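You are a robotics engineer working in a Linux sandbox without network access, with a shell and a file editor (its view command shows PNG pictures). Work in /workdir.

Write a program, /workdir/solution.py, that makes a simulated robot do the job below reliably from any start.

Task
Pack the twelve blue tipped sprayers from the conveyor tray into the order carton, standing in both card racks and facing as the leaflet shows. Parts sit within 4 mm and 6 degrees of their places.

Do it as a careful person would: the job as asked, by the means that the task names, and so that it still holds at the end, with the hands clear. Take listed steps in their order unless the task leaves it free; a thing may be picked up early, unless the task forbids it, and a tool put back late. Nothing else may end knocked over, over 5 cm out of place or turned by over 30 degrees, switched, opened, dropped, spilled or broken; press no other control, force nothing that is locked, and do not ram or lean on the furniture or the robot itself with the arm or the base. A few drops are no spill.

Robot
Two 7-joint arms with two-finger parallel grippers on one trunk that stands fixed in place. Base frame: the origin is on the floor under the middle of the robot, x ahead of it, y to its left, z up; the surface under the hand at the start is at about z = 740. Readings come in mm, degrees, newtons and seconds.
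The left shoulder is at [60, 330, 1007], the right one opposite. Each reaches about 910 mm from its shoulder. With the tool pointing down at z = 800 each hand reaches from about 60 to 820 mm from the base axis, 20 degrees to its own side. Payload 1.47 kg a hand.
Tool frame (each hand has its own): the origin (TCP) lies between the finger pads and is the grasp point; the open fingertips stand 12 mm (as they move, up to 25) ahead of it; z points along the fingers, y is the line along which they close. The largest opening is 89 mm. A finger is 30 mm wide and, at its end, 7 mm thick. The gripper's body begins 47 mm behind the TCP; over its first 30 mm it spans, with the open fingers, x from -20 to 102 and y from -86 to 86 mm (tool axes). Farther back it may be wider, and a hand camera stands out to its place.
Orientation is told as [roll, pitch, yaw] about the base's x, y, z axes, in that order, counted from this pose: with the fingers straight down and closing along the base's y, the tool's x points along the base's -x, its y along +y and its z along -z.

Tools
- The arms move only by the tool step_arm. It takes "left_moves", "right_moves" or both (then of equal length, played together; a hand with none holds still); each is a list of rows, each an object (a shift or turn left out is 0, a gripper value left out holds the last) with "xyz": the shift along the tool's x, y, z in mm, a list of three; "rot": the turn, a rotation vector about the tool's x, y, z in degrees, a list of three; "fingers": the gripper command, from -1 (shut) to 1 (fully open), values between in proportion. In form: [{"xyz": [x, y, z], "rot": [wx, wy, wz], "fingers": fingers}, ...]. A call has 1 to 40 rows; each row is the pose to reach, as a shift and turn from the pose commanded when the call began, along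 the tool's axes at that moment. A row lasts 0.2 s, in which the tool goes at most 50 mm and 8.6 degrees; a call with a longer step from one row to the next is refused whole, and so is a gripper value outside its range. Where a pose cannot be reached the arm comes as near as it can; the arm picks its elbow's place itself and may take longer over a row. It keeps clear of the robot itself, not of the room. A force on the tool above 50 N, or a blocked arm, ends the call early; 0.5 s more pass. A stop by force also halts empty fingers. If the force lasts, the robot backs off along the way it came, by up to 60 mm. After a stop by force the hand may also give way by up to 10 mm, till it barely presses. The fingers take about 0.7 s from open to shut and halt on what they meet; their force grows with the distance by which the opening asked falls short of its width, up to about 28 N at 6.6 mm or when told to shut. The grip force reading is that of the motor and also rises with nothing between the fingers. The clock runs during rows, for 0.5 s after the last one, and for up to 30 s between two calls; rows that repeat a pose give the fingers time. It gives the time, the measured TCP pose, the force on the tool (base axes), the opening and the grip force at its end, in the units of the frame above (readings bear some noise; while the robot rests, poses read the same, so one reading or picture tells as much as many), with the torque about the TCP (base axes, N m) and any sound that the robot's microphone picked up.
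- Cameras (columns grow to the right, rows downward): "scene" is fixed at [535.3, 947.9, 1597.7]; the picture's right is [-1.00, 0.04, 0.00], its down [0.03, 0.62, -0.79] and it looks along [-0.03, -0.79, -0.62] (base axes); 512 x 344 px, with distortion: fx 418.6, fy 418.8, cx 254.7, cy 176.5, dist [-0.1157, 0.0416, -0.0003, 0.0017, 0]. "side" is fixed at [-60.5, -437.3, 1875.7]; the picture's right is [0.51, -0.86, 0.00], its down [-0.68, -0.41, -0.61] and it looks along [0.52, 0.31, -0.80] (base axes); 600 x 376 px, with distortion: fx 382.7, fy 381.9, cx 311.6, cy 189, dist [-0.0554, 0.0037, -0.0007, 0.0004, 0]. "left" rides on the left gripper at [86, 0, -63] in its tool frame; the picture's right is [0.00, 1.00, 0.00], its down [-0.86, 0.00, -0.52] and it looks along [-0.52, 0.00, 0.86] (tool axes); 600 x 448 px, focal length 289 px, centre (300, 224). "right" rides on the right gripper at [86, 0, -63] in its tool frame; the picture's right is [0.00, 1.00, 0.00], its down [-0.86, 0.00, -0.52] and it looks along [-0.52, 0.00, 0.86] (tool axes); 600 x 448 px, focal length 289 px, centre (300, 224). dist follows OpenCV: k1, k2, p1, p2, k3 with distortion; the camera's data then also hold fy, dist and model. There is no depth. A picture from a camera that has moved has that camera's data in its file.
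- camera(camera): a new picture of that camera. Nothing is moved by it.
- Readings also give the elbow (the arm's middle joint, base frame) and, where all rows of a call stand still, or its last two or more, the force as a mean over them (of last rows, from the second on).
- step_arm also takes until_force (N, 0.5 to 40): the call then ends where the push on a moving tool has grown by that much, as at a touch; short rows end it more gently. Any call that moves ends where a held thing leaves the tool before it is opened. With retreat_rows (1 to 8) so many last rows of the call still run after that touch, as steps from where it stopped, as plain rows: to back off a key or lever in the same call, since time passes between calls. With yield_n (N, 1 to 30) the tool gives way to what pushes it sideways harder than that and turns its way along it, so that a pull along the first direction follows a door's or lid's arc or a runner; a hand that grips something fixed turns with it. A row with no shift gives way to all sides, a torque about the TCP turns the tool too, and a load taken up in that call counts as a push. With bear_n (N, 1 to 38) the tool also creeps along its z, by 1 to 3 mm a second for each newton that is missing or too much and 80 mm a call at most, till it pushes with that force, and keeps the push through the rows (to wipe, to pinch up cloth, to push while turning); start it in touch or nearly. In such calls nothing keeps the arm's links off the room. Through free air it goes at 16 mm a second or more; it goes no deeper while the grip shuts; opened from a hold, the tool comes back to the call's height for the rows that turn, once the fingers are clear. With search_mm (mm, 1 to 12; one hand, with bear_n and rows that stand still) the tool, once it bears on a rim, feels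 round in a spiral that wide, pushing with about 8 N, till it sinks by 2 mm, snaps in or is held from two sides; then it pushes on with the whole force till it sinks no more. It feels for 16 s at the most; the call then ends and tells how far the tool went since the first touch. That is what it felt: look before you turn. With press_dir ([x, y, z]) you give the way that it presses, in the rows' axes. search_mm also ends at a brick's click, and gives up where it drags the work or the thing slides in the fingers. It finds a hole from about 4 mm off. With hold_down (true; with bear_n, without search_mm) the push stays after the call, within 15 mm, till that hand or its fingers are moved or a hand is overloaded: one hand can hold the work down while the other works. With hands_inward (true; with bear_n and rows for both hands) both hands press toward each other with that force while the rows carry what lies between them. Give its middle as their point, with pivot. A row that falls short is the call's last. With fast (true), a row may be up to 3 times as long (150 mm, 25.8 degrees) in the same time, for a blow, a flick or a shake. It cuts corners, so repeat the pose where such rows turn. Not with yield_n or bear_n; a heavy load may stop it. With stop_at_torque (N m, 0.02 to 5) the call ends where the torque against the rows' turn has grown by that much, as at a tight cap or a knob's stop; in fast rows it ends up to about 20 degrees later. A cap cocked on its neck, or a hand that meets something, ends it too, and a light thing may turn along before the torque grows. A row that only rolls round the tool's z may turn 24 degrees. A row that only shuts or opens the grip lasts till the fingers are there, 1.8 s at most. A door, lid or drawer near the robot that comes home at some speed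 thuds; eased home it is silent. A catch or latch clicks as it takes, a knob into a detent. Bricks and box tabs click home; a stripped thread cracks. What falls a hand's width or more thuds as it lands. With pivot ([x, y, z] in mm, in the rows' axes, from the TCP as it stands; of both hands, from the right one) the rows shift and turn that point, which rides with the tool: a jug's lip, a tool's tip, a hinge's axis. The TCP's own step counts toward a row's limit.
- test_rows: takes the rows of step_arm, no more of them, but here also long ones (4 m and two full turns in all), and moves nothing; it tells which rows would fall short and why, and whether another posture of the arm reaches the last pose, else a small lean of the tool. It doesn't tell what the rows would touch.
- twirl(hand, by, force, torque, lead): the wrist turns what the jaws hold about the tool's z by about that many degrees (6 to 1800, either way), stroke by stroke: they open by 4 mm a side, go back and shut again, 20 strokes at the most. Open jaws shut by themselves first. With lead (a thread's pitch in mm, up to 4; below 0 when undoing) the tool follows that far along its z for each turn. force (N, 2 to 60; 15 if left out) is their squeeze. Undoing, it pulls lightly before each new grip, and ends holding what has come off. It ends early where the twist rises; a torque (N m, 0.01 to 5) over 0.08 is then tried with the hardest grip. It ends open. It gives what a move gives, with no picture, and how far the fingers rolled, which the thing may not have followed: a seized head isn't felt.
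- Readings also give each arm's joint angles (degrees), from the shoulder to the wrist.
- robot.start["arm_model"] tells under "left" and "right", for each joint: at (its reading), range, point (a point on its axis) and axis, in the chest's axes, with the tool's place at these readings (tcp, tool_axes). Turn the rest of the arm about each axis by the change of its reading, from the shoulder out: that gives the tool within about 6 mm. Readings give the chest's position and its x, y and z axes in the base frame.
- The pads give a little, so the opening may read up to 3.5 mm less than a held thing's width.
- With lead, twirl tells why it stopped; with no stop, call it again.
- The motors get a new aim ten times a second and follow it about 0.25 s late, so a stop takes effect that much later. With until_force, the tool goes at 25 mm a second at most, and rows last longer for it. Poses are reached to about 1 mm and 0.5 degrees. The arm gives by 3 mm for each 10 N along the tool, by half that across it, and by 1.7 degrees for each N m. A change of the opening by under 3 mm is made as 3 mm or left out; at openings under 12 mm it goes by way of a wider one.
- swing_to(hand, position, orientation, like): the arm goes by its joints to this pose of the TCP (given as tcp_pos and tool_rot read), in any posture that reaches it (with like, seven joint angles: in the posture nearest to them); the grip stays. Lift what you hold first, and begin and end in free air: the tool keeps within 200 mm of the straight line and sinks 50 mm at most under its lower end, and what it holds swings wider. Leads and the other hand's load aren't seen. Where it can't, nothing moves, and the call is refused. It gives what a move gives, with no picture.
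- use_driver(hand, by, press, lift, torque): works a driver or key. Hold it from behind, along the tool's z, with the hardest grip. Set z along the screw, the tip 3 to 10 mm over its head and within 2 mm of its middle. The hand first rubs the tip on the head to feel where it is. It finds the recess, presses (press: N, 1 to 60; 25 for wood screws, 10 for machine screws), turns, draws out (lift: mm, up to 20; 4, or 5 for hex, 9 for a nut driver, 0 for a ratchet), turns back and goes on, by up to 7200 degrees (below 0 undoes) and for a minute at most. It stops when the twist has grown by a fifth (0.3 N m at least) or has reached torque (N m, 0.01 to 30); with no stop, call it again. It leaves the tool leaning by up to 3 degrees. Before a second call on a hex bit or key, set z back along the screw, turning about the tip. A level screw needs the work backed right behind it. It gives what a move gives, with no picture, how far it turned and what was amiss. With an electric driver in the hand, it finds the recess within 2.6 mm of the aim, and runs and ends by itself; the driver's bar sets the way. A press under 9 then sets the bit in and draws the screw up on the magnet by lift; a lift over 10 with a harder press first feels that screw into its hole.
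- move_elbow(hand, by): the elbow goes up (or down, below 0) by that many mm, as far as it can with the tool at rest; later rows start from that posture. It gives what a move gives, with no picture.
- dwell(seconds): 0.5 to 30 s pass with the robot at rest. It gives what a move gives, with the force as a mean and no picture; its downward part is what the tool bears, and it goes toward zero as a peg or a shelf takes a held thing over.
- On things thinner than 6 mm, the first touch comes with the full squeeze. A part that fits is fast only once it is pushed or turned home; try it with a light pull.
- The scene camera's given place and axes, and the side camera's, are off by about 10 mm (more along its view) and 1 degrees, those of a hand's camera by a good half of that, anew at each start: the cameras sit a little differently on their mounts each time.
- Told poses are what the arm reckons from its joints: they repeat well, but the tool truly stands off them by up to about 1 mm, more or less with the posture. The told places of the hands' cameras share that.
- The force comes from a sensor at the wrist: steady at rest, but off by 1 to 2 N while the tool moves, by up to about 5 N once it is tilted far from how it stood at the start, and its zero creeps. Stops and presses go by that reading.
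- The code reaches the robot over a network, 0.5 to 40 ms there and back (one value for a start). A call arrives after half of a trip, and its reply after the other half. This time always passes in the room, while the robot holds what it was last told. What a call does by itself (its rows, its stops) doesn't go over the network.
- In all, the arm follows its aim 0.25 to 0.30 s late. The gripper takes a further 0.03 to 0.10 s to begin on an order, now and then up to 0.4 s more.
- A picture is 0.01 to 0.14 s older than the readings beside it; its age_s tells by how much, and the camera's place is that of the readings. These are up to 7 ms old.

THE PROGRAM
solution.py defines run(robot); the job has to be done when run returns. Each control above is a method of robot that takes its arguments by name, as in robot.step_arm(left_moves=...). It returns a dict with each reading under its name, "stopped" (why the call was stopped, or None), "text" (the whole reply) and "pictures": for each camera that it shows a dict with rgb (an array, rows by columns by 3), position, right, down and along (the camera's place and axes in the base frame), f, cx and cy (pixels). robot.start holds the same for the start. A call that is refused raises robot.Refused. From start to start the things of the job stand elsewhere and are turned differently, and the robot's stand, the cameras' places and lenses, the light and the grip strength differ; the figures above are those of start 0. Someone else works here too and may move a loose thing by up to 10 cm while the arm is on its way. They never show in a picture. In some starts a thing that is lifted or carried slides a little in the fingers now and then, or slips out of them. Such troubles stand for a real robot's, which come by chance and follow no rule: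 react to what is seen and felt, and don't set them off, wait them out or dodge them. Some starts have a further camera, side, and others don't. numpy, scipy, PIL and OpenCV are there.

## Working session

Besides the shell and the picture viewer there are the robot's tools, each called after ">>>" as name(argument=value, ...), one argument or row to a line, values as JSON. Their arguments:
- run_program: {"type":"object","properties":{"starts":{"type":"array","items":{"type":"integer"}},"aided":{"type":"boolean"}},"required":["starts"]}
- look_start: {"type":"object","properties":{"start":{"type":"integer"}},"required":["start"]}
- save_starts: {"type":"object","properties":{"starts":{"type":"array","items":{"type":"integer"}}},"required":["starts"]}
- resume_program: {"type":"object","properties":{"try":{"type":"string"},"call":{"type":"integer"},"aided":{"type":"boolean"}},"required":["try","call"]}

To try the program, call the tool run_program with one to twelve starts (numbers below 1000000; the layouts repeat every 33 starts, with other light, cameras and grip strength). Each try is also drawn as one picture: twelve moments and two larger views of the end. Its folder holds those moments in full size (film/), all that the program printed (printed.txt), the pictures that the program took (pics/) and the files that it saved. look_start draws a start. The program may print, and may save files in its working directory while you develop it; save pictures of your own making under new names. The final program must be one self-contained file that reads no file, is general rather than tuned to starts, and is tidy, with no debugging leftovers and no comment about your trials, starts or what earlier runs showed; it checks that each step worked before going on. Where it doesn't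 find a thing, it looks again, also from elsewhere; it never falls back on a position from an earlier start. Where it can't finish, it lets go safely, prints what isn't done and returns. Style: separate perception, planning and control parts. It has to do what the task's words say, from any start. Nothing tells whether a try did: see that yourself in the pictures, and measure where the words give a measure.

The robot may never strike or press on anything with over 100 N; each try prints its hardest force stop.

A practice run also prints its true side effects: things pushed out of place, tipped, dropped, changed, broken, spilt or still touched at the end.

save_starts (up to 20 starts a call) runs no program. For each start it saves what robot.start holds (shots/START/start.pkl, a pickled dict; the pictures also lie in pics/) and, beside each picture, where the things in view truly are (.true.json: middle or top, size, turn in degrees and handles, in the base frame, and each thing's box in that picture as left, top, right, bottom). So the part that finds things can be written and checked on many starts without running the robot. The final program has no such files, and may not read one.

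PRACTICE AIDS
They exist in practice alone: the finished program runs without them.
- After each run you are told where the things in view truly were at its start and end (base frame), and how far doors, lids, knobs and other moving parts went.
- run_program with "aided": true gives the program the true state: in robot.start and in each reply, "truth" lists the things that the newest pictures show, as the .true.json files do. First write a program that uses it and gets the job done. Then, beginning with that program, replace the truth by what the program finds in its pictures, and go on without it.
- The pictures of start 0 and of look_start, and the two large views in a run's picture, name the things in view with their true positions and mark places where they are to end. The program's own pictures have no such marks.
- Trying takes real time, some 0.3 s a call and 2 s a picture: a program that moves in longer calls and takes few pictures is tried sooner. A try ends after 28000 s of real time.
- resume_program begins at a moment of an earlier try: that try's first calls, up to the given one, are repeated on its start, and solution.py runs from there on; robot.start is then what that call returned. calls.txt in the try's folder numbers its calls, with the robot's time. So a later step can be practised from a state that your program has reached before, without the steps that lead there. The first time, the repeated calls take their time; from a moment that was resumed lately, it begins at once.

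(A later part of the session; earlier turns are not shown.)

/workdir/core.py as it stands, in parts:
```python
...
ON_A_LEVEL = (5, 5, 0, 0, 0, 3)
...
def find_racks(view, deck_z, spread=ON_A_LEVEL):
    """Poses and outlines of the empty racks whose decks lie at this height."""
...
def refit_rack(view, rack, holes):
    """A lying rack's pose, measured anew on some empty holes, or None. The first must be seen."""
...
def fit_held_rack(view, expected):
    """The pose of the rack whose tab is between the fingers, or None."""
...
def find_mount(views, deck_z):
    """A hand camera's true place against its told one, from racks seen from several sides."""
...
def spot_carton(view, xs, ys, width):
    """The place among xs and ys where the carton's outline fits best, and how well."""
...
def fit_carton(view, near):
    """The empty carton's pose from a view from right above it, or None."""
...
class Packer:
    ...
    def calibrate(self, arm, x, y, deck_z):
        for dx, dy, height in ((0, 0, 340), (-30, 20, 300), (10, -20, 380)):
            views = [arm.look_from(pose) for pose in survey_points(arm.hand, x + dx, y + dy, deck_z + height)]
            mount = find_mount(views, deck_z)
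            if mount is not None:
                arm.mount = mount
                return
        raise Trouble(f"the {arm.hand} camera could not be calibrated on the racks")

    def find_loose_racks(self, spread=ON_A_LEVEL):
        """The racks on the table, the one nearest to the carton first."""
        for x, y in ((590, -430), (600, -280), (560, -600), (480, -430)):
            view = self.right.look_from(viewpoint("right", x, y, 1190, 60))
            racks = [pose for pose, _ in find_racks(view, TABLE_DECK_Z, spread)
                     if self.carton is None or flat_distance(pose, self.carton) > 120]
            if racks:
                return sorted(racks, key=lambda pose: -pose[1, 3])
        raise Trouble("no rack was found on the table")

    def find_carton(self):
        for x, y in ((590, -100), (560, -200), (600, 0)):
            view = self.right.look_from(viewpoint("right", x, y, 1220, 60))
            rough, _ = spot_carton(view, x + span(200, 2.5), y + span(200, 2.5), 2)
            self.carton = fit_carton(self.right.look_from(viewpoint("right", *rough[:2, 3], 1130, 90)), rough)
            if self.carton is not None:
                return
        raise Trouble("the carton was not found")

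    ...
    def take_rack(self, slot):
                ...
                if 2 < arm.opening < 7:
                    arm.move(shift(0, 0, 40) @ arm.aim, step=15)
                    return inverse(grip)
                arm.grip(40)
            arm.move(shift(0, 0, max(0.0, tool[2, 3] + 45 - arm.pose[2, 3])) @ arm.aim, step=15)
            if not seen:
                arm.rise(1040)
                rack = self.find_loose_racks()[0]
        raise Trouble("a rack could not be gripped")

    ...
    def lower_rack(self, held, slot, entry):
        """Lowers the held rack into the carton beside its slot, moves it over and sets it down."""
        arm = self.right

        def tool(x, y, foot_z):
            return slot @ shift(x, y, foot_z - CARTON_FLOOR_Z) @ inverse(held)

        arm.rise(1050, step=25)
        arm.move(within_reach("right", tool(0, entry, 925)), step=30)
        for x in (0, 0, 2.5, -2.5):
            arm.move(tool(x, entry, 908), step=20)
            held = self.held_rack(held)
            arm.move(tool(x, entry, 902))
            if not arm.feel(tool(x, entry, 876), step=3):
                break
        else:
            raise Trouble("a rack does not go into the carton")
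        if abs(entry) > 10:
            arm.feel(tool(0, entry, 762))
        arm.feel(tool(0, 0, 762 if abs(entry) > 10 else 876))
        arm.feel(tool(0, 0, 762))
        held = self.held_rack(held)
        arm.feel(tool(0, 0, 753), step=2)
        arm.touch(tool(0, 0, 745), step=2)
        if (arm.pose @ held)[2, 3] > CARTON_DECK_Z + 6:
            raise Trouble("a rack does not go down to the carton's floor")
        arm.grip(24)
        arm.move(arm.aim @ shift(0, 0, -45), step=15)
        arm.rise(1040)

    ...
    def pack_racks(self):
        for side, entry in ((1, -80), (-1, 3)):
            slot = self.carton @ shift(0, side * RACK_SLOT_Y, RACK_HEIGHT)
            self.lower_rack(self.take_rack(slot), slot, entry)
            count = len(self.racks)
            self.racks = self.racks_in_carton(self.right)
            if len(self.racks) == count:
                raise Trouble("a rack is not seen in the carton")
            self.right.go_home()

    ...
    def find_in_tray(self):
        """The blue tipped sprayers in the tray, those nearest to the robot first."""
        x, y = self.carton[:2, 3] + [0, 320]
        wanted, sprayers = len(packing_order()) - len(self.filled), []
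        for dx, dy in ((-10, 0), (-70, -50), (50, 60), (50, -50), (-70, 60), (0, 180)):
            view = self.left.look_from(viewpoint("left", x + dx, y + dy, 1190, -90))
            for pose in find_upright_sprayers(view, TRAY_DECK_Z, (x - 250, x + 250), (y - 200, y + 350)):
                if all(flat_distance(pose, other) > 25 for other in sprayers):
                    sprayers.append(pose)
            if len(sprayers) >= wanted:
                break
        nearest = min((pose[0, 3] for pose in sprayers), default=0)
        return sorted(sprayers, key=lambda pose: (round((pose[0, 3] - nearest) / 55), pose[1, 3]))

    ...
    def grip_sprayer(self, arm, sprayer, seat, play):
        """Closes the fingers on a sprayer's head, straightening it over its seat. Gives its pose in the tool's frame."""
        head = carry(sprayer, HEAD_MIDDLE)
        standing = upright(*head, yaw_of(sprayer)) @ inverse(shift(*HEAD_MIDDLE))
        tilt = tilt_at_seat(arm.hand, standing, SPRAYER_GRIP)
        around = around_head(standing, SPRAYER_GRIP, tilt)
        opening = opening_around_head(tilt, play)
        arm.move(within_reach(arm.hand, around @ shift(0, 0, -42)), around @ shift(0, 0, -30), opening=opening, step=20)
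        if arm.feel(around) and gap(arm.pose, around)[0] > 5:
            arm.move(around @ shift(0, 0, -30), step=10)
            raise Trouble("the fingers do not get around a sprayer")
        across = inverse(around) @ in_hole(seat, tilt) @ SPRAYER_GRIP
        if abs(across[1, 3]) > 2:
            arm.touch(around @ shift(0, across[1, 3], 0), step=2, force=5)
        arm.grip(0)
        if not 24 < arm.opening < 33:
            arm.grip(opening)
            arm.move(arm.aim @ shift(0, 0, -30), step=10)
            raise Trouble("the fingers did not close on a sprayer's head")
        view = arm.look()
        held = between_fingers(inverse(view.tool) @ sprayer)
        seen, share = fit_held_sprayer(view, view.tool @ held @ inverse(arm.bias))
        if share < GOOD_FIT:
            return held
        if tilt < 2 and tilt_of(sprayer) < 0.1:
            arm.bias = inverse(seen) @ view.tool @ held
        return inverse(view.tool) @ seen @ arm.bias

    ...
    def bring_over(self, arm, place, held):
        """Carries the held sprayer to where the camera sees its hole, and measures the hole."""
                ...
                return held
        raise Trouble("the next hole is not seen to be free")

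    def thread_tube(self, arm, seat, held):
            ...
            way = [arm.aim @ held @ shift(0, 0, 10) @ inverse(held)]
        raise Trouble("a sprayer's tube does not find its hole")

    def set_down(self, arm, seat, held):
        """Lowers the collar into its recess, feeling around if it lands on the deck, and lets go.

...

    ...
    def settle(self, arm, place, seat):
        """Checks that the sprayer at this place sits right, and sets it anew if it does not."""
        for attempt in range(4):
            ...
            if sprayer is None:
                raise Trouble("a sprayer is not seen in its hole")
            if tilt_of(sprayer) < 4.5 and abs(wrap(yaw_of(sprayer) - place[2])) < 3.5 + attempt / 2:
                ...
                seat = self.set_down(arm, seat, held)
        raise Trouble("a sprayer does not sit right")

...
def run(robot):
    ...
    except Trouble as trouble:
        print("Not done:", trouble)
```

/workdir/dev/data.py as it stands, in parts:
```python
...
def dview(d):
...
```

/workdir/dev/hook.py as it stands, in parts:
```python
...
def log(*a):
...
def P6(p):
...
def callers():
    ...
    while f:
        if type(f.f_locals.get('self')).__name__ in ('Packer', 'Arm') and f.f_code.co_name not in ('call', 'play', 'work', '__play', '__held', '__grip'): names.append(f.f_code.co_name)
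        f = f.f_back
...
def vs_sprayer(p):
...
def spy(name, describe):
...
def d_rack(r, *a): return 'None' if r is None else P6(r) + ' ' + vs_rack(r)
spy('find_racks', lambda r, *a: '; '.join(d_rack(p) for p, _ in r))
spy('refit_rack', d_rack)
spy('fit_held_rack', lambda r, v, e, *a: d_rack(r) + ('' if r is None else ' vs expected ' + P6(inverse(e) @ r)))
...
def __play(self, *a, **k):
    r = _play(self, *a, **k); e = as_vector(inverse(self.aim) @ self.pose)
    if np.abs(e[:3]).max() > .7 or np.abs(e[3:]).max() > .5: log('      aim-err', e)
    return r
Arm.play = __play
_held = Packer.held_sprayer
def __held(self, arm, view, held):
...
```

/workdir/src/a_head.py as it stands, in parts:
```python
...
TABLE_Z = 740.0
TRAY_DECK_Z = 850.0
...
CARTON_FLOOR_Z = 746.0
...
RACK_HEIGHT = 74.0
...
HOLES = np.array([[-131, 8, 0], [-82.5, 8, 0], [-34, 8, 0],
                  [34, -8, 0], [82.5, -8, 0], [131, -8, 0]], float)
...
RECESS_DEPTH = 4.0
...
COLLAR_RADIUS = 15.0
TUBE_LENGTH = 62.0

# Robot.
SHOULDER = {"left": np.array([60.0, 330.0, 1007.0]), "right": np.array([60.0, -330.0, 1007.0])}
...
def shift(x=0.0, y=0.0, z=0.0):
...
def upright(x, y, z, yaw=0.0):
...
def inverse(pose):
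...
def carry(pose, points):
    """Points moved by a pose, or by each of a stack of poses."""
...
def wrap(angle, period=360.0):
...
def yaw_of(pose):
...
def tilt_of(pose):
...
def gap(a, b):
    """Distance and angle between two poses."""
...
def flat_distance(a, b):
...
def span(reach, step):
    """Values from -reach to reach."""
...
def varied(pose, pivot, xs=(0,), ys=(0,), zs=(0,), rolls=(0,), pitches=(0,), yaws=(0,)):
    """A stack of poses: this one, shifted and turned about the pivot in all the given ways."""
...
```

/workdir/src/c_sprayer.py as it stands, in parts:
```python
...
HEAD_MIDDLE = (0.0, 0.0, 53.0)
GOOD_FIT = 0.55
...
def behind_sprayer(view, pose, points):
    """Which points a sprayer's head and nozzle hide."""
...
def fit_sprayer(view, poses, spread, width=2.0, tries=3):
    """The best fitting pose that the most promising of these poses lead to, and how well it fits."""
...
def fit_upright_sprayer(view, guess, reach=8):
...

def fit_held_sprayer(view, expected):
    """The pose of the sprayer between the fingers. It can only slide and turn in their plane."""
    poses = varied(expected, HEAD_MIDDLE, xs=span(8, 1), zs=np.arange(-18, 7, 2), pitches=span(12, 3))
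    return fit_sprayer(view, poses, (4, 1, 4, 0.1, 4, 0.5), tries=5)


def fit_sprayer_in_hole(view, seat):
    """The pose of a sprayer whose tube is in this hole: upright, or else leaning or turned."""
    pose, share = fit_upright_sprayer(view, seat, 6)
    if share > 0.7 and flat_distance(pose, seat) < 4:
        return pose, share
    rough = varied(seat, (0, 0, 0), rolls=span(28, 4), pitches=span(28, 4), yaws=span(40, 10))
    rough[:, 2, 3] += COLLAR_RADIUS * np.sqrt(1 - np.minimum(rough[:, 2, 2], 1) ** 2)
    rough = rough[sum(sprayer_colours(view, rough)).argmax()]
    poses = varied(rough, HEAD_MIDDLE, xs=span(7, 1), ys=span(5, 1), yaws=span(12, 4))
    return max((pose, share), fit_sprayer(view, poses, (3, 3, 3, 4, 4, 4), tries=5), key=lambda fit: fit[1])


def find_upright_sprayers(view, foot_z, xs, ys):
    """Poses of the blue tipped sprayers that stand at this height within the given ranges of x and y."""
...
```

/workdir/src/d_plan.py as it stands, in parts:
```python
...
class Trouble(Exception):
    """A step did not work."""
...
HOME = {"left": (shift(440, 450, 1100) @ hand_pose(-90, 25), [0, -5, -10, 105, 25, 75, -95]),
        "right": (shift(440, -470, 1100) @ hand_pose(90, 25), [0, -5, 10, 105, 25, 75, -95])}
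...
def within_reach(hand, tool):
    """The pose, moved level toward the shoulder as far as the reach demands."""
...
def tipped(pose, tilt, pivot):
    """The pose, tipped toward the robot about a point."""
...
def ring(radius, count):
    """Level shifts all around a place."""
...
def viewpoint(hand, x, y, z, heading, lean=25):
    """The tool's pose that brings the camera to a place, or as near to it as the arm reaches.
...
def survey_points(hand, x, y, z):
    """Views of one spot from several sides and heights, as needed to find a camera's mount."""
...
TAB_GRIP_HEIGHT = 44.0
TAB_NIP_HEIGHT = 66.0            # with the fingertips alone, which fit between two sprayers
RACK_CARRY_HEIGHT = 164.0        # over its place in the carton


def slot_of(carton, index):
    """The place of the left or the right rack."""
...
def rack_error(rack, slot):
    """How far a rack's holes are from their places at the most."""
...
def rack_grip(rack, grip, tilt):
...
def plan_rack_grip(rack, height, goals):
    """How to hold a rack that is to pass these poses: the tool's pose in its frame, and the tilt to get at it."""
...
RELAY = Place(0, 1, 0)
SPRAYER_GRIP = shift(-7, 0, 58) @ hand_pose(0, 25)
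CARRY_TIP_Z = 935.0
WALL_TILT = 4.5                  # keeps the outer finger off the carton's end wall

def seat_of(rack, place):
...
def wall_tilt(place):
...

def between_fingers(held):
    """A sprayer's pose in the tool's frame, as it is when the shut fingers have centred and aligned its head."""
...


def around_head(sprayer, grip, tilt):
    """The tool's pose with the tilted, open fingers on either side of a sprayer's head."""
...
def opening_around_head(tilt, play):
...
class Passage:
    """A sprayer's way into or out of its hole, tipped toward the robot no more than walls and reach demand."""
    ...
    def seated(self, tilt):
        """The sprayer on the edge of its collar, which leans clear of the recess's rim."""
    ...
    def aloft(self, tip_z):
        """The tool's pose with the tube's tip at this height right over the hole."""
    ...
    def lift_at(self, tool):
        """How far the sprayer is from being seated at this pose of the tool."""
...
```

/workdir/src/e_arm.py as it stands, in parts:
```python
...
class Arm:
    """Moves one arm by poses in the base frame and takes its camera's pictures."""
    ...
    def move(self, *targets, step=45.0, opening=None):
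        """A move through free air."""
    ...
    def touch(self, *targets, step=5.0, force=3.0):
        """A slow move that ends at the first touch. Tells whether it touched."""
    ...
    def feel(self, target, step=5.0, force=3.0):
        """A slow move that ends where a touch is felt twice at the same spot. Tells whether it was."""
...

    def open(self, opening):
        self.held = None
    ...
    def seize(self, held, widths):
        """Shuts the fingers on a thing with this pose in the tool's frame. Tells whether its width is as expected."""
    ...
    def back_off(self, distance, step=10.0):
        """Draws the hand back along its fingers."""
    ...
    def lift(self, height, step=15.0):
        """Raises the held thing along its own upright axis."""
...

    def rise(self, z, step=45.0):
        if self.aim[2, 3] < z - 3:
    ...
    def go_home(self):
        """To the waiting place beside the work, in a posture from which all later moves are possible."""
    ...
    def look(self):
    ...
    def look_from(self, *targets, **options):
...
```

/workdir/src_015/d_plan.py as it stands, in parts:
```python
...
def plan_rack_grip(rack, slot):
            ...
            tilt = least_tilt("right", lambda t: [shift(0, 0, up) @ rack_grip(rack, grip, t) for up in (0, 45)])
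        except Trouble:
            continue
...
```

```bash
cd /workdir && cat > src/f_job.py <<'EOF'
# ======================================================================================
# The job
# ======================================================================================

TABLE_DECK_Z = TABLE_Z + RACK_HEIGHT
CARTON_DECK_Z = CARTON_FLOOR_Z + RACK_HEIGHT


class Packer:
    def __init__(self, robot):
        self.left, self.right = Arm(robot, "left"), Arm(robot, "right")
        self.carton = None
        self.racks = []              # poses of the racks in the carton, left one first
        self.rack_offset = np.eye(4)     # where the hand has to bring a rack against where it is then seen
        self.tray = []               # poses of the sprayers that wait in the tray
        self.seats = {}              # for the places that hold a sprayer, where its seat was found
        self.hole_offsets = collections.defaultdict(list)    # by heading: a hole seen from near against from afar
        self.packed = set()          # places whose sprayer was seen to sit right
        self.lost = False            # a sprayer has slipped out of a hand

    # ---- Looking around -------------------------------------------------------------

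    def calibrate(self, arm, x, y, deck_z):
        for dx, dy, height in ((0, 0, 340), (-30, 20, 320), (10, -20, 380)):
            views = [arm.look_from(pose) for pose in survey_points(arm.hand, x + dx, y + dy, deck_z + height)]
            mount = find_mount(views, deck_z)
            if mount is not None:
                arm.mount = mount
                return
        raise Trouble(f"the {arm.hand} camera could not be calibrated on the racks")

    def find_loose_racks(self, spread=ON_A_LEVEL):
        """The racks that stand on the table, the one nearest to the carton first."""
        for x, y in ((590, -430), (600, -280), (560, -600), (480, -430)):
            view = self.right.look_from(viewpoint("right", x, y, 1190, 60))
            racks = [pose for pose, _ in find_racks(view, TABLE_DECK_Z, spread)
                     if self.carton is None or flat_distance(pose, self.carton) > 120]
            if racks:
                return sorted(racks, key=lambda pose: -pose[1, 3])
        return []

    def find_carton(self):
        for x, y in ((590, -100), (560, -200), (600, 0)):
            view = self.right.look_from(viewpoint("right", x, y, 1220, 60))
            rough, _ = spot_carton(view, x + span(200, 2.5), y + span(200, 2.5), 2)
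            self.carton = fit_carton(self.right.look_from(viewpoint("right", *rough[:2, 3], 1130, 90)), rough)
            if self.carton is not None:
                return
        raise Trouble("the carton was not found")

    def views_into_carton(self):
        """Views from several sides, in each of which the carton has been measured anew."""
        for dx, dy, heading in ((0, -55, 90), (-50, -20, 45), (-30, 0, 0)):
            view = self.right.look_from(viewpoint("right", *self.carton[:2, 3] + [dx, dy], 1175, heading))
            carton = fit_carton(view, self.carton)
            if carton is not None:
                self.carton = carton
                yield view

    def look_around(self):
        self.left.go_home()
        self.right.go_home()
        racks = self.find_loose_racks((8, 8, 8, 1, 1, 3))
        if not racks:
            raise Trouble("no rack was found on the table")
        self.calibrate(self.right, *np.mean([pose[:2, 3] for pose in racks], axis=0), TABLE_DECK_Z)
        self.find_carton()

    # ---- Racks ----------------------------------------------------------------------

    def count_racks(self, expected, reckoned=None):
        """Measures the racks that stand in the carton. `reckoned` is where the hand has just left one."""
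        for view in self.views_into_carton():
            racks = [pose for pose, _ in find_racks(view, CARTON_DECK_Z) if flat_distance(pose, self.carton) < 70]
            self.racks = sorted(racks, key=lambda pose: -pose[1, 3])
            if len(racks) >= expected:
                break
        for rack in self.racks:
            if reckoned is not None and flat_distance(rack, reckoned) < 4:
                self.rack_offset = shift(reckoned[0, 3] - rack[0, 3])

    def take_rack(self, rack, goals):
        """Grips a rack on the table by its tab, following it if it is moved meanwhile."""
        arm = self.right
        for _ in range(5):
            grip, tilt = plan_rack_grip(rack, TAB_GRIP_HEIGHT, goals)
            tool = rack_grip(rack, grip, tilt)
            arm.move(within_reach("right", shift(0, 0, 115) @ tool), opening=40)
            for height in (115, 45, 0):
                if height == 45:
                    arm.move(shift(0, 0, height) @ tool, step=20)
                elif height == 0 and arm.feel(tool):
                    break
                seen = [pose for pose, _ in find_racks(arm.look(), TABLE_DECK_Z) if flat_distance(pose, rack) < 125]
                if not seen:
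                    raise Trouble("a rack is no longer where it was")
                former, rack = rack, min(seen, key=lambda pose: flat_distance(pose, rack))
                if flat_distance(rack, former) > 4 or abs(wrap(yaw_of(rack) - yaw_of(former))) > 3:
                    break
                tool = rack_grip(rack, grip, tilt)
            else:
                if arm.seize(inverse(grip), TAB_WIDTHS):
                    return
            arm.rise(tool[2, 3] + 45, step=15)
        raise Trouble("a rack could not be gripped")

    def check_rack_grip(self):
        arm = self.right
        view = arm.look()
        pose = fit_held_rack(view, view.tool @ arm.held)
        if pose is not None:
            arm.held = inverse(view.tool) @ pose

    def lower_rack(self, slot, entry):
        """Lowers the held rack into the carton beside its slot, moves it over and sets it down."""
        arm = self.right

        def tool(x, y, height):
            return self.rack_offset @ slot @ shift(x, y, height) @ inverse(arm.held)

        arm.move(shift(0, 0, 40) @ arm.aim, step=15)
        arm.rise(tool(0, 0, RACK_CARRY_HEIGHT)[2, 3], step=25)
        for x in (0, 0, 2.5, -2.5):
            arm.move(tool(x, entry, RACK_CARRY_HEIGHT), step=30)
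            self.check_rack_grip()
            arm.move(tool(x, entry, 156))
            if not arm.feel(tool(x, entry, 130), step=3):
                break
        else:
            raise Trouble("a rack does not go into the carton")
        if abs(entry) > 10:
            arm.feel(tool(0, entry, 16))
        arm.feel(tool(0, 0, 16 if abs(entry) > 10 else 130))
        arm.feel(tool(0, 0, 16))
        self.check_rack_grip()
        arm.feel(tool(0, 0, 7), step=2)
        arm.touch(tool(0, 0, -1), step=2)
        if (arm.pose @ arm.held)[2, 3] > CARTON_DECK_Z + 6:
            raise Trouble("a rack does not go down to the carton's floor")
        return self.release_rack(24)

    def release_rack(self, opening):
        """Lets go of a rack that stands. Gives its pose as the hand reckons it."""
        arm = self.right
        reckoned = arm.pose @ arm.held
        arm.open(opening)
        arm.back_off(45)
        arm.rise(1040)
        return reckoned

    def shift_rack(self, rack, slot):
        """Nips the tab of a rack that stands in the carton, and slides it to its slot."""
        arm = self.right
        rack, slot = self.rack_offset @ rack, self.rack_offset @ slot
        grip, tilt = plan_rack_grip(rack, TAB_NIP_HEIGHT, [slot])
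        tool = rack_grip(rack, grip, tilt)
        arm.move(within_reach("right", shift(0, 0, 80) @ tool), shift(0, 0, 30) @ tool, opening=14)
        if arm.feel(tool) or not arm.seize(inverse(grip), TAB_WIDTHS):
            raise Trouble("a rack's tab could not be gripped")
        arm.move(shift(0, 0, 2.5) @ arm.aim)
        arm.feel(shift(0, 0, 2.5) @ slot @ grip)
        arm.touch(shift(0, 0, -0.5) @ slot @ grip, step=1)
        return self.release_rack(14)

    def pack_rack(self, index):
        """Sees to it that a rack stands in this slot, unless one does already."""
        if len(self.racks) <= index:
            slot, entry = slot_of(self.carton, index), (-80, 3)[index]
            racks = self.find_loose_racks()
            if not racks:
                raise Trouble("no rack was found on the table")
            self.take_rack(racks[0], [slot @ shift(0, 0, 16), slot @ shift(0, entry, RACK_CARRY_HEIGHT)])
            self.count_racks(index + 1, self.lower_rack(slot, entry))
        for tolerance in (1.8, 2.2, 2.6, None):
            if len(self.racks) <= index:
                raise Trouble("a rack is not seen in the carton")
            errors = [rack_error(rack, slot_of(self.carton, k)) for k, rack in enumerate(self.racks)]
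            worst = int(np.argmax(errors))
            if tolerance is None or errors[worst] < tolerance:
                break
            self.count_racks(index + 1, self.shift_rack(self.racks[worst], slot_of(self.carton, worst)))
        if errors[worst] > 4:
            raise Trouble("a rack does not stay in its slot")
        self.right.go_home()

    def after_rack_trouble(self):
        """Puts a rack that is still held back, and sees where the racks are now."""
        if self.right.held is not None:
            self.right.lift(max(0.0, 984 - (self.right.pose @ self.right.held)[2, 3]))
            self.right.put_back()
        self.right.rise(1040, step=20)
        self.right.go_home()
        self.count_racks(len(self.racks) + 1)

    # ---- Sprayers -------------------------------------------------------------------

    def find_in_tray(self):
        """The blue tipped sprayers in the tray, those nearest to the robot first."""
        x, y = self.carton[:2, 3] + [0, 320]
        wanted, sprayers = len(PLACES) - len(self.seats) - (self.right.held is not None), []
        for dx, dy in ((-10, 0), (-70, -50), (50, 60), (50, -50), (-70, 60), (0, 180)):
            view = self.left.look_from(viewpoint("left", x + dx, y + dy, 1190, 90))
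            for pose in find_upright_sprayers(view, TRAY_DECK_Z, (x - 250, x + 250), (y - 200, y + 350)):
                if all(flat_distance(pose, other) > 25 for other in sprayers):
                    sprayers.append(pose)
            if len(sprayers) >= wanted:
                break
        nearest = min((pose[0, 3] for pose in sprayers), default=0)
        return sorted(sprayers, key=lambda pose: (round((pose[0, 3] - nearest) / 55), pose[1, 3]))

    def look_at_sprayer(self, arm, seat, fit):
        """Measures the sprayer that stands at or near this seat. Gives None if there is none."""
        tilt = Passage(arm.hand, seat).tilt
        way = [within_reach(arm.hand, shift(0, 0, 150) @ seat @ SPRAYER_GRIP)] * (flat_distance(arm.pose, seat) > 60)
        for back, height in ((0, 85), (15, 110), (-15, 70)):
            above = seat @ shift(-back, 0, height) @ SPRAYER_GRIP
            view = arm.look_from(*way, within_reach(arm.hand, tipped(above, tilt, above[:3, 3])), opening=42)
            pose, share = fit(view, seat)
            if share > GOOD_FIT:
                return pose
            way = []
        return None

    def check_grip(self, arm, view):
        """Measures the held sprayer anew. Tells whether it has slid in the fingers."""
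        seen, share = fit_held_sprayer(view, view.tool @ arm.held)
        if share < GOOD_FIT:
            return False
        former, now = arm.held, inverse(view.tool) @ seen
        # The head is centred between the fingers, so what it seems to be off by is the camera's own error.
        arm.mount = view.mount = shift(-carry(now, HEAD_MIDDLE)[1]) @ view.mount
        arm.held = between_fingers(now)
        return np.linalg.norm(carry(arm.held, TUBE_TIP) - carry(former, TUBE_TIP)) > 1.5

    def grip_sprayer(self, arm, sprayer, seat, play, tilt=0.0):
        """Closes the fingers on a sprayer's head, straightening it over its seat."""
        standing = upright(*carry(sprayer, HEAD_MIDDLE), yaw_of(sprayer)) @ inverse(shift(*HEAD_MIDDLE))
        passage = Passage(arm.hand, upright(*seat[:3, 3], yaw_of(sprayer)), tilt=tilt)
        around = around_head(standing, SPRAYER_GRIP, passage.tilt)
        arm.move(within_reach(arm.hand, around @ shift(0, 0, -42)), around @ shift(0, 0, -30),
                 opening=opening_around_head(passage.tilt, play), step=20)
        if arm.feel(around) and gap(arm.pose, around)[0] > 5:
            raise Trouble("the fingers do not get around a sprayer")
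        across = (inverse(around) @ passage.tool(0))[1, 3]
        if abs(across) > 1:
            arm.touch(around @ shift(0, across, 0), step=2, force=5)
        if not arm.seize(between_fingers(inverse(around) @ sprayer), HEAD_WIDTHS):
            raise Trouble("the fingers did not close on a sprayer's head")
        self.check_grip(arm, arm.look())

    def take_sprayer(self, arm, seat, fit):
        """Draws the sprayer that stands at this seat out of its hole."""
        sprayer = self.look_at_sprayer(arm, seat, fit)
        if sprayer is None:
            raise Trouble("a sprayer is no longer where it was")
        seat = sprayer if tilt_of(sprayer) < 0.1 else upright(*seat[:3, 3], yaw_of(sprayer))
        self.grip_sprayer(arm, sprayer, seat, 6)
        passage = Passage(arm.hand, seat, arm.held)
        arm.move(*(passage.tool(lift) for lift in (10, 40, TUBE_LENGTH + 14)), step=20)
        arm.move(passage.aloft(CARRY_TIP_Z))

    def free_beside(self, place):
        taken = {other[:2] for other in self.seats}
        return [hole for hole in range(len(HOLES)) if abs(hole - place.hole) == 1 and (place.rack, hole) not in taken]

    def bring_over(self, arm, place):
        """Carries the held sprayer to where the camera sees its hole. Gives the seat."""
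        for back, nearer in ((85, 0), (100, 20), (75, -20)):
            behind = shift(-nearer, 0, 0) @ seat_of(self.racks[place.rack], place) @ shift(-back, 0, 0)
            view = arm.look_from(Passage(arm.hand, behind, arm.held).aloft(CARRY_TIP_Z))
            self.check_grip(arm, view)
            rack, seen = refit_rack(view, self.racks[place.rack], place.hole, [place.hole] + self.free_beside(place))
            if place.hole in seen:
                self.racks[place.rack] = rack
                return shift(*np.median(self.hole_offsets[place.heading][-3:] or [(0, 0)], axis=0)) @ seat_of(rack, place)
        raise Trouble("the next hole is not seen to be free")

    def sight_hole(self, arm, view, place, seat):
        """The seat as measured from close by on the free holes beside it; the sprayer hides its own."""
        sprayer, far = view.tool @ arm.held, seat_of(self.racks[place.rack], place)
        rack, seen = refit_rack(view, shift(*seat[:2, 3] - far[:2, 3]) @ self.racks[place.rack], place.hole,
                                self.free_beside(place), lambda points: behind_sprayer(view, sprayer, points))
        return seat_of(rack, place) if seen else seat

    def thread_tube(self, arm, place, seat):
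        """Lowers the tube through the hole. Gives the seat under the spot where it went in."""
        def passage():
            return Passage(arm.hand, seat @ nudge, arm.held, wall_tilt(place))

        way = [Passage(arm.hand, seat, arm.held).aloft(905)]
        for nudge in [np.eye(4)] * 2 + ring(4, 4) + ring(7, 8):
            for _ in range(3):
                view, way = arm.look_from(*way, passage().tool(TUBE_LENGTH + 18), step=25), []
                if not self.check_grip(arm, view):
                    break
            arm.touch(passage().tool(TUBE_LENGTH + 12), passage().tool(TUBE_LENGTH - 12), step=3, force=2)
            if passage().lift_at(arm.pose) < TUBE_LENGTH - 6:
                return seat @ nudge
            arm.lift(10)
        raise Trouble("a sprayer's tube does not find its hole")

    def set_down(self, arm, place, seat):
        """Lowers the collar into its recess, feeling around if it lands on the deck, and lets go."""
        arm.touch(Passage(arm.hand, seat, arm.held, wall_tilt(place)).tool(14))
        nudges = [np.eye(4)] * 2 + ring(1.4, 4) + ring(2.4, 6) + [np.eye(4)]
        for nudge in nudges:
            view = arm.look()
            self.check_grip(arm, view)
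            seat = self.sight_hole(arm, view, place, seat)
            passage = Passage(arm.hand, seat @ nudge, arm.held, wall_tilt(place))
            arm.touch(passage.tool(9), passage.tool(-0.5), step=2, force=2)
            height = passage.lift_at(arm.pose)
            if height < RECESS_DEPTH / 2 or nudge is nudges[-1] and height < RECESS_DEPTH + 2:
                break
            arm.lift(max(14 - height, 4))
        else:
            raise Trouble("a sprayer does not go down to its seat")
        self.seats[place] = passage.seat
        # A sprayer that is tipped a little rights itself. One that is tipped farther is pushed up first.
        surplus = max(0.0, passage.tilt - WALL_TILT)
        arm.open(opening_around_head(surplus, 2.0))
        if surplus:
            arm.move(around_head(passage.seated(WALL_TILT), passage.grip, surplus), step=2)
        arm.back_off(28, step=7)

    def put(self, arm, place):
        seat = self.thread_tube(arm, place, self.bring_over(arm, place))
        self.set_down(arm, place, seat)
        far = seat_of(self.racks[place.rack], place)
        self.hole_offsets[place.heading].append(self.seats[place][:2, 3] - far[:2, 3])

    def settle(self, arm, place):
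        """Checks that the sprayer at this place sits right, and sets it anew if it does not."""
        for attempt in range(4):
            seat = self.seats[place]
            sprayer = self.look_at_sprayer(arm, seat, fit_sprayer_in_hole)
            if sprayer is None:
                del self.seats[place]
                self.lost = True
                raise Trouble("a sprayer is not seen in its hole")
            if sits_right(sprayer, seat, 1 + attempt / 8):
                self.packed.add(place)
                return
            if attempt < 3:
                self.grip_sprayer(arm, sprayer, seat, 2.3, wall_tilt(place))
                del self.seats[place]
                arm.lift(10, step=5)
                self.set_down(arm, place, seat)
        raise Trouble("a sprayer does not sit right")

    def load_left_hand(self):
        if self.left.held is None:
            self.tray = self.tray or self.find_in_tray()
            if not self.tray:
                raise Trouble("no blue tipped sprayer is left in the tray")
            self.take_sprayer(self.left, self.tray.pop(0), fit_upright_sprayer)

    def load_right_hand(self):
        if self.right.held is None:
            if RELAY not in self.seats:
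                self.load_left_hand()
                self.put(self.left, RELAY)
            self.left.go_home()
            try:
                self.take_sprayer(self.right, self.seats[RELAY], fit_sprayer_in_hole)
            finally:
                del self.seats[RELAY]

    def pack_sprayer(self, place):
        """Sees to it that a sprayer sits right at this place, going on from wherever things are."""
        arm = self.right if place.heading > 0 else self.left
        if place not in self.seats:
            self.load_right_hand() if arm is self.right else self.load_left_hand()
            self.put(arm, place)
        self.settle(arm, place)
        arm.go_home()

    def after_sprayer_trouble(self, place):
        """Gets the hands clear and sees where the sprayer that was on its way is now."""
        self.clear_hands()
        self.tray = []
        if self.left.held is not None or self.right.held is not None:
            return
        arm = self.right if place.heading > 0 else self.left
        for spot in [place] + [RELAY] * (arm is self.right):
            seat = seat_of(self.racks[spot.rack], spot)
            if spot not in self.seats and self.look_at_sprayer(arm, seat, fit_sprayer_in_hole) is not None:
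                self.seats[spot] = seat
        arm.go_home()

    # ---- The whole ------------------------------------------------------------------

    def clear_hands(self):
        """Draws both hands out of the work and to their waiting places, with what they hold."""
        for arm in sorted((self.left, self.right), key=lambda arm: -gap(HOME[arm.hand][0], arm.pose)[0]):
            if arm.pose[2, 3] < 990:
                arm.back_off(30) if arm.held is None else arm.lift(TUBE_LENGTH + 10)
            arm.go_home()

    def measure_sprayers(self):
        """The packed sprayers' poses against their places in the carton, for those that are seen upright."""
        errors = {}
        for view in self.views_into_carton():
            for place in self.packed - set(errors):
                seat = seat_of(slot_of(self.carton, place.rack), place)
                pose, share = fit_upright_sprayer(view, seat)
                if share > GOOD_FIT:
                    errors[place] = np.append(pose[:2, 3] - seat[:2, 3], wrap(yaw_of(pose) - yaw_of(seat)))
            if len(errors) == len(self.packed):
                break
        return errors

    def inspect(self):
        """Measures the packed carton from above. Centres a rack that has crept, and unmarks what does not sit right."""
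        for attempt in range(3):
            errors = self.measure_sprayers()
            doubtful, moved = self.packed - set(errors), False
            for index in range(len(self.racks)):
                own = {place: error for place, error in errors.items() if place.rack == index}
                if not own:
                    continue
                creep = np.median([error[:2] for error in own.values()], axis=0)
                doubtful |= {place for place, error in own.items()
                             if np.hypot(*error[:2] - creep) > 3.2 or abs(error[2]) > 4.5}
                worst = max(np.hypot(*error[:2]) for error in own.values())
                if attempt < 2 and worst > 2.9 and np.hypot(*creep) > 1.2:
                    slot, moved = slot_of(self.carton, index), True
                    self.shift_rack(shift(*creep) @ slot, slot)
                    for place in own:
                        self.seats[place] = shift(*-creep) @ self.seats[place]
            if not moved:
                break
        self.packed -= doubtful
        self.right.go_home()

    def insist(self, step, recover, tries):
        """Does a step, getting over what goes wrong in it. Tells whether it was done."""
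        for _ in range(tries):
            try:
                step()
                return True
            except Trouble as trouble:
                print("Trouble:", trouble)
            with contextlib.suppress(Trouble):
                recover()
        return False

    def calibrate_left(self):
        self.calibrate(self.left, *self.carton[:2, 3] + [-20, 0], CARTON_DECK_Z)
        self.left.go_home()

    def work(self):
        if not (self.insist(self.look_around, self.clear_hands, 2)
                and all(self.insist(lambda: self.pack_rack(index), self.after_rack_trouble, 6) for index in (0, 1))
                and self.insist(self.calibrate_left, self.clear_hands, 2)):
            return
        for _ in range(2):
            for place in PLACES:
                if place not in self.packed:
                    self.insist(lambda: self.pack_sprayer(place), lambda: self.after_sprayer_trouble(place), 4)
            self.insist(self.inspect, self.clear_hands, 2)
            if len(self.packed) == len(PLACES):
                return

    def finish(self):
        """Lets go of anything still held, gets the hands clear and tells what is not done."""
        for arm in (self.left, self.right):
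            with contextlib.suppress(Trouble):
                if arm.held is not None:
                    arm.put_back()
                arm.go_home()
        missing = [f"{('left', 'right')[index]} rack" for index in range(len(self.racks), 2)]
        missing += [f"sprayer {place.hole + 1} from the near end of the {('left', 'right')[place.rack]} rack"
                    for place in PLACES if place not in self.packed]
        print("Not done: " + "; ".join(missing) if missing else "Both racks and all twelve sprayers are packed.")


def run(robot):
    packer = Packer(robot)
    try:
        packer.work()
    finally:
        packer.finish()
EOF
python - <<'EOF'
p='/workdir/src/e_arm.py'; s=open(p).read()
s=s.replace('''    def rise(self, z, step=45.0):''','''    def put_back(self):
        """Sets the held thing, which must hang free, down where it was taken from."""
        grip = inverse(self.held)
        self.move(within_reach(self.hand, shift(0, 0, 170) @ self.source @ grip),
                  within_reach(self.hand, self.source @ shift(0, 0, 80) @ grip), step=25)
        self.feel(self.source @ grip)
        self.open(self.width + 8)
        self.back_off(40)

    def rise(self, z, step=45.0):''')
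open(p,'w').write(s)
p='/workdir/src/d_plan.py'; s=open(p).read()
s=s.replace('''RACK_CARRY_HEIGHT = 164.0        # over its place in the carton
''','''TAB_WIDTHS = (2.0, 7.0)
RACK_CARRY_HEIGHT = 164.0        # over its place in the carton
''')
s=s.replace('''CARRY_TIP_Z = 935.0
''','''HEAD_WIDTHS = (24.0, 33.0)
CARRY_TIP_Z = 935.0
''')
s=s.replace('''def between_fingers(held):''','''def sits_right(sprayer, seat, leniency=1.0):
    error = inverse(seat) @ sprayer
    off = np.linalg.norm((carry(error, HEAD_MIDDLE) - HEAD_MIDDLE)[:2])
    return max(off / 3.2, tilt_of(error) / 4.5, abs(yaw_of(error)) / 3.5) < leniency


def between_fingers(held):''')
open(p,'w').write(s)
p='/workdir/src/a_head.py'; s=open(p).read()
s=s.replace('''TUBE_LENGTH = 62.0
''','''TUBE_LENGTH = 62.0
TUBE_TIP = (0.0, 0.0, -TUBE_LENGTH)
''')
open(p,'w').write(s)
p='/workdir/src/c_sprayer.py'; s=open(p).read()
old=s[s.index('def fit_held_sprayer('):s.index('def fit_sprayer_in_hole(')]
s=s.replace(old,'''def fit_held_sprayer(view, expected):
    """The pose of the sprayer between the fingers. It can only slide and turn in their plane."""
    fits = []
    for poses in (varied(expected, HEAD_MIDDLE, xs=span(8, 1), zs=np.arange(-16, 7, 2), pitches=span(9, 3)),
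                  varied(expected, HEAD_MIDDLE, xs=span(16, 2), ys=span(1.5, 1.5), zs=np.arange(-24, 10, 3),
                         pitches=span(30, 5))):
        fits.append(fit_sprayer(view, poses, (4, 1, 4, 0.1, 4, 0.5), tries=5))
        if fits[-1][1] > 0.8:
            break
    return max(fits, key=lambda fit: fit[1])


''')
s=s.replace('if share > 0.7 and flat_distance(pose, seat) < 4:','if share > 0.75 and flat_distance(pose, seat) < 3:')
open(p,'w').write(s)

p='/workdir/dev/hook.py'; s=open(p).read()
s=s[:s.index('_held = Packer.held_sprayer')]+'''_check = Packer.check_grip
def __held(self, arm, view):
    held, m = arm.held, arm.mount; r = _check(self, arm, view)
    log('    > held', 'SLID ' + P6(inverse(held) @ arm.held) if r else 'same', P6(SPRAYER_GRIP @ arm.held), 'dm %.1f' % (arm.mount[0, 3] - m[0, 3]), vs_sprayer(view.tool @ arm.held))
    return r
Packer.check_grip = __held
_sight = Packer.sight_hole
def __sight(self, arm, view, place, seat):
    r = _sight(self, arm, view, place, seat); log('    > sight', tuple(place), 'NONE' if r is seat else r[:2, 3] - seat[:2, 3]); return r
Packer.sight_hole = __sight
_meas = Packer.measure_sprayers
def __meas(self):
    r = _meas(self); log('    > measured', {tuple(k)[:2]: np.round(v, 1).tolist() for k, v in sorted(r.items())}); return r
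Packer.measure_sprayers = __meas
'''
s=s.replace("spy('refit_rack', d_rack)","spy('refit_rack', lambda r, *a: d_rack(r[0]) + str(r[1]))")
s=s.replace("('call', 'play', 'work', '__play', '__held', '__grip')","('call', 'play', 'work', 'insist', '__play', '__held', '__sight', '__meas')")
s=s.replace("np.abs(e[:3]).max() > .7","np.abs(e[:3]).max() > .8")
open(p,'w').write(s)
EOF
python build.py dev/hook.py && python -c "import solution" && python -m pyflakes core.py 2>/dev/null; awk 'length>120' core.py
```

```text
                return shift(*np.median(self.hole_offsets[place.heading][-3:] or [(0, 0)], axis=0)) @ seat_of(rack, place)
```

```bash
cd /workdir && python - <<'EOF'
p='/workdir/src/f_job.py'; s=open(p).read()
s=s.replace('''                return shift(*np.median(self.hole_offsets[place.heading][-3:] or [(0, 0)], axis=0)) @ seat_of(rack, place)
''','''                offset = np.median(self.hole_offsets[place.heading][-3:] or [(0, 0)], axis=0)
                return shift(*offset) @ seat_of(rack, place)
''')
s=s.replace('''        for view in self.views_into_carton():
            racks = [pose for pose, _ in find_racks(view, CARTON_DECK_Z) if flat_distance(pose, self.carton) < 70]
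            self.racks = sorted(racks, key=lambda pose: -pose[1, 3])
            if len(racks) >= expected:
                break
''','''        self.racks = []
        for view in self.views_into_carton():
            racks = [pose for pose, _ in find_racks(view, CARTON_DECK_Z) if flat_distance(pose, self.carton) < 70]
            self.racks = max(self.racks, sorted(racks, key=lambda pose: -pose[1, 3]), key=len)
            if len(racks) >= expected:
                break
''')
s=s.replace('''        return self.release_rack(24)

    def release_rack(self, opening):
        """Lets go of a rack that stands. Gives its pose as the hand reckons it."""
        arm = self.right
        reckoned = arm.pose @ arm.held
        arm.open(opening)
''','''        return self.release_rack(arm.held, 24)

    def release_rack(self, held, opening):
        """Lets go of a rack that stands. Gives its pose as the hand reckons it."""
        arm = self.right
        reckoned = arm.pose @ held
        arm.set_fingers(opening)
''')
s=s.replace('''        arm.move(shift(0, 0, 2.5) @ arm.aim)
        arm.feel(shift(0, 0, 2.5) @ slot @ grip)
        arm.touch(shift(0, 0, -0.5) @ slot @ grip, step=1)
        return self.release_rack(14)
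''','''        with contextlib.suppress(Trouble):
            arm.lift(2.5)
            arm.feel(shift(0, 0, 2.5) @ slot @ grip)
            arm.touch(shift(0, 0, -0.5) @ slot @ grip, step=1)
        return self.release_rack(inverse(grip), 14)
''')
s=s.replace('arm.open(','arm.set_fingers(')
open(p,'w').write(s)
p='/workdir/src/e_arm.py'; s=open(p).read()
s=s.replace('def open(self, opening):','def set_fingers(self, opening):').replace('self.open(','self.set_fingers(')
open(p,'w').write(s)
p='/workdir/src/c_sprayer.py'; s=open(p).read()
s=s.replace('''    return max((pose, share), fit_sprayer(view, poses, (3, 3, 3, 4, 4, 4), tries=5), key=lambda fit: fit[1])
''','''    fits = (pose, share), fit_sprayer(view, poses, (3, 3, 3, 4, 4, 4), tries=5)
    return max(((pose, share * (flat_distance(pose, seat) < 16)) for pose, share in fits), key=lambda fit: fit[1])
''')
open(p,'w').write(s)
EOF
python build.py dev/hook.py && python -c "import solution" && cat > dev/t_near2.py <<'EOF'
import sys; sys.path[:0]=['.','dev']
from core import *; from data import *; import time
np.set_printoptions(precision=1,suppress=True,linewidth=200,sign=' ',floatmode='fixed')
# offline check of refit_rack (far and near) and of the standing fits on an old run
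def truth_racks(d): return [upright(t['centre'][0],t['centre'][1],820,wrap(t['yaw']+90,180)) for t in d['truth'] if 'rack' in t['name']]
for run in sys.argv[1:]:
    D=index(run);out={}
    for d in D:
        k=next((k for k in('set_down','bring_over','look_at_sprayer') if k in d['tag']),None)
        if not k: continue
        v=dview(d);sp=[t for t in d['truth'] if 'sprayer' in t['name']];t0=time.time()
        if k=='look_at_sprayer':
            g=shift(0,0,-85)@v.tool@inverse(SPRAYER_GRIP);t=min(sp,key=lambda t:np.linalg.norm(t['centre']-carry(g,[8,0,0])))
            seat=upright(*t['centre'],t['yaw'])@shift(-8);p,q=fit_sprayer_in_hole(v,seat);out.setdefault(k,[]).append(round(q,2));continue
        seen,q=fit_held_sprayer(v,v.tool@inverse(SPRAYER_GRIP));c=carry(seen,[85*(k=='bring_over'),0,0])
        rack,hole=min(((r,h) for r in truth_racks(d) for h in range(6)),key=lambda a:np.linalg.norm(carry(a[0],HOLES[a[1]])[:2]-c[:2]))
        empty=[j for j in range(6) if abs(j-hole)==1 and all(np.linalg.norm(carry(rack,HOLES[j])[:2]-s['centre'][:2])>20 or s['centre'][2]>900 for s in sp)]
        p,m=refit_rack(v,rack,hole,empty+[hole]*(k=='bring_over'),(lambda x:behind_sprayer(v,seen,x)) if k=='set_down' else None)
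        out.setdefault(k,[]).append('%d/%d'%(len(m),len(empty)+(k=='bring_over')));out.setdefault('q',[]).append(round(q,2));out.setdefault('t',[]).append(time.time()-t0)
    out['t']=[round(max(out['t']),2)]
    for k in out: print(run,k,*out[k])
EOF
python dev/t_near2.py runs/015_start{0,7} runs/014_start3
```

```text
runs/015_start0 look_at_sprayer 0.76 1.0 0.73 0.79 0.96 0.77 0.88 0.98 0.96 0.8 0.99 0.88 0.79 0.97 0.95 0.89 1.0 0.92 0.8 0.99 0.89 0.9 0.78 0.91 0.9 0.87 0.83 0.93 0.84 0.85
runs/015_start0 bring_over 2/3 2/2 2/3 2/2 2/3 2/2 2/3 2/2 2/3 2/2 2/3 2/2 2/2 2/2 2/2 2/2 1/1 1/1
runs/015_start0 q 0.99 0.99 0.94 0.93 0.96 0.97 0.98 0.96 0.99 0.99 0.93 0.93 0.97 0.97 0.97 0.94 0.99 0.99 0.99 1.0 0.98 0.98 0.99 0.99 0.92 0.98 0.92 0.98 0.92 0.95 0.95 0.99 0.95 0.93 0.97 0.98
runs/015_start0 t 0.24
runs/015_start0 set_down 1/2 1/1 1/2 1/1 1/2 1/1 1/2 1/1 1/2 1/1 1/2 1/1 1/1 1/1 1/1 1/1 0/0 0/0
runs/015_start7 look_at_sprayer 0.8 0.98 0.96 0.9 0.98 0.84 0.81 0.89 0.98 0.78 0.98 0.81 0.78 0.96 0.81 0.78 0.98 0.87 0.81 0.99 0.8 0.9 0.83 0.95 0.83 0.85 0.9 0.81 0.83 0.8
runs/015_start7 bring_over 2/3 2/2 2/3 2/2 2/3 2/2 2/3 2/2 2/3 2/2 2/3 2/2 2/2 2/2 2/2 2/2 1/1 1/1
runs/015_start7 q 0.99 1.0 0.99 0.98 0.97 0.99 0.92 0.98 0.98 0.99 0.95 0.96 1.0 0.99 0.95 0.96 0.97 0.99 0.97 0.95 0.94 0.94 0.97 0.93 0.95 0.97 0.97 0.96 0.88 0.95 0.95 1.0 0.98 0.99 0.96 0.96
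runs/015_start7 t 0.2
runs/015_start7 set_down 1/2 1/1 1/2 1/1 1/2 1/1 1/2 1/1 1/2 1/1 1/2 1/1 1/1 1/1 1/1 1/1 0/0 0/0
runs/014_start3 look_at_sprayer 0.82 0.97 0.82 0.84 1.0 0.88 0.79 0.99 0.93 0.77 0.95 0.91 0.8 1.0 0.99 0.98 0.89 0.81 1.0 0.79 0.77 0.93
runs/014_start3 bring_over 3/3 1/2 2/2 3/3 1/2 1/2 1/2 3/3 1/2 2/2 2/3 2/3 1/2 2/2 2/3 2/3 1/2 2/2 1/2 2/3 1/2 2/2 1/2 2/2
runs/014_start3 q 0.97 0.97 0.94 0.94 0.95 0.98 0.95 0.86 0.87 0.89 0.92 0.99 0.99 0.81 0.84 0.85 0.95 0.97 0.96 0.93 0.94 0.88 0.94 0.95 0.95 0.94 0.94 0.9 0.96 0.92 0.94 0.95 0.94 0.92 0.93 0.96 0.95 0.97 1.0
runs/014_start3 t 0.2
runs/014_start3 set_down 1/2 1/1 1/2 1/1 1/2 1/1 1/2 1/1 1/2 1/1 1/1 1/1 1/2 1/1 1/1
```

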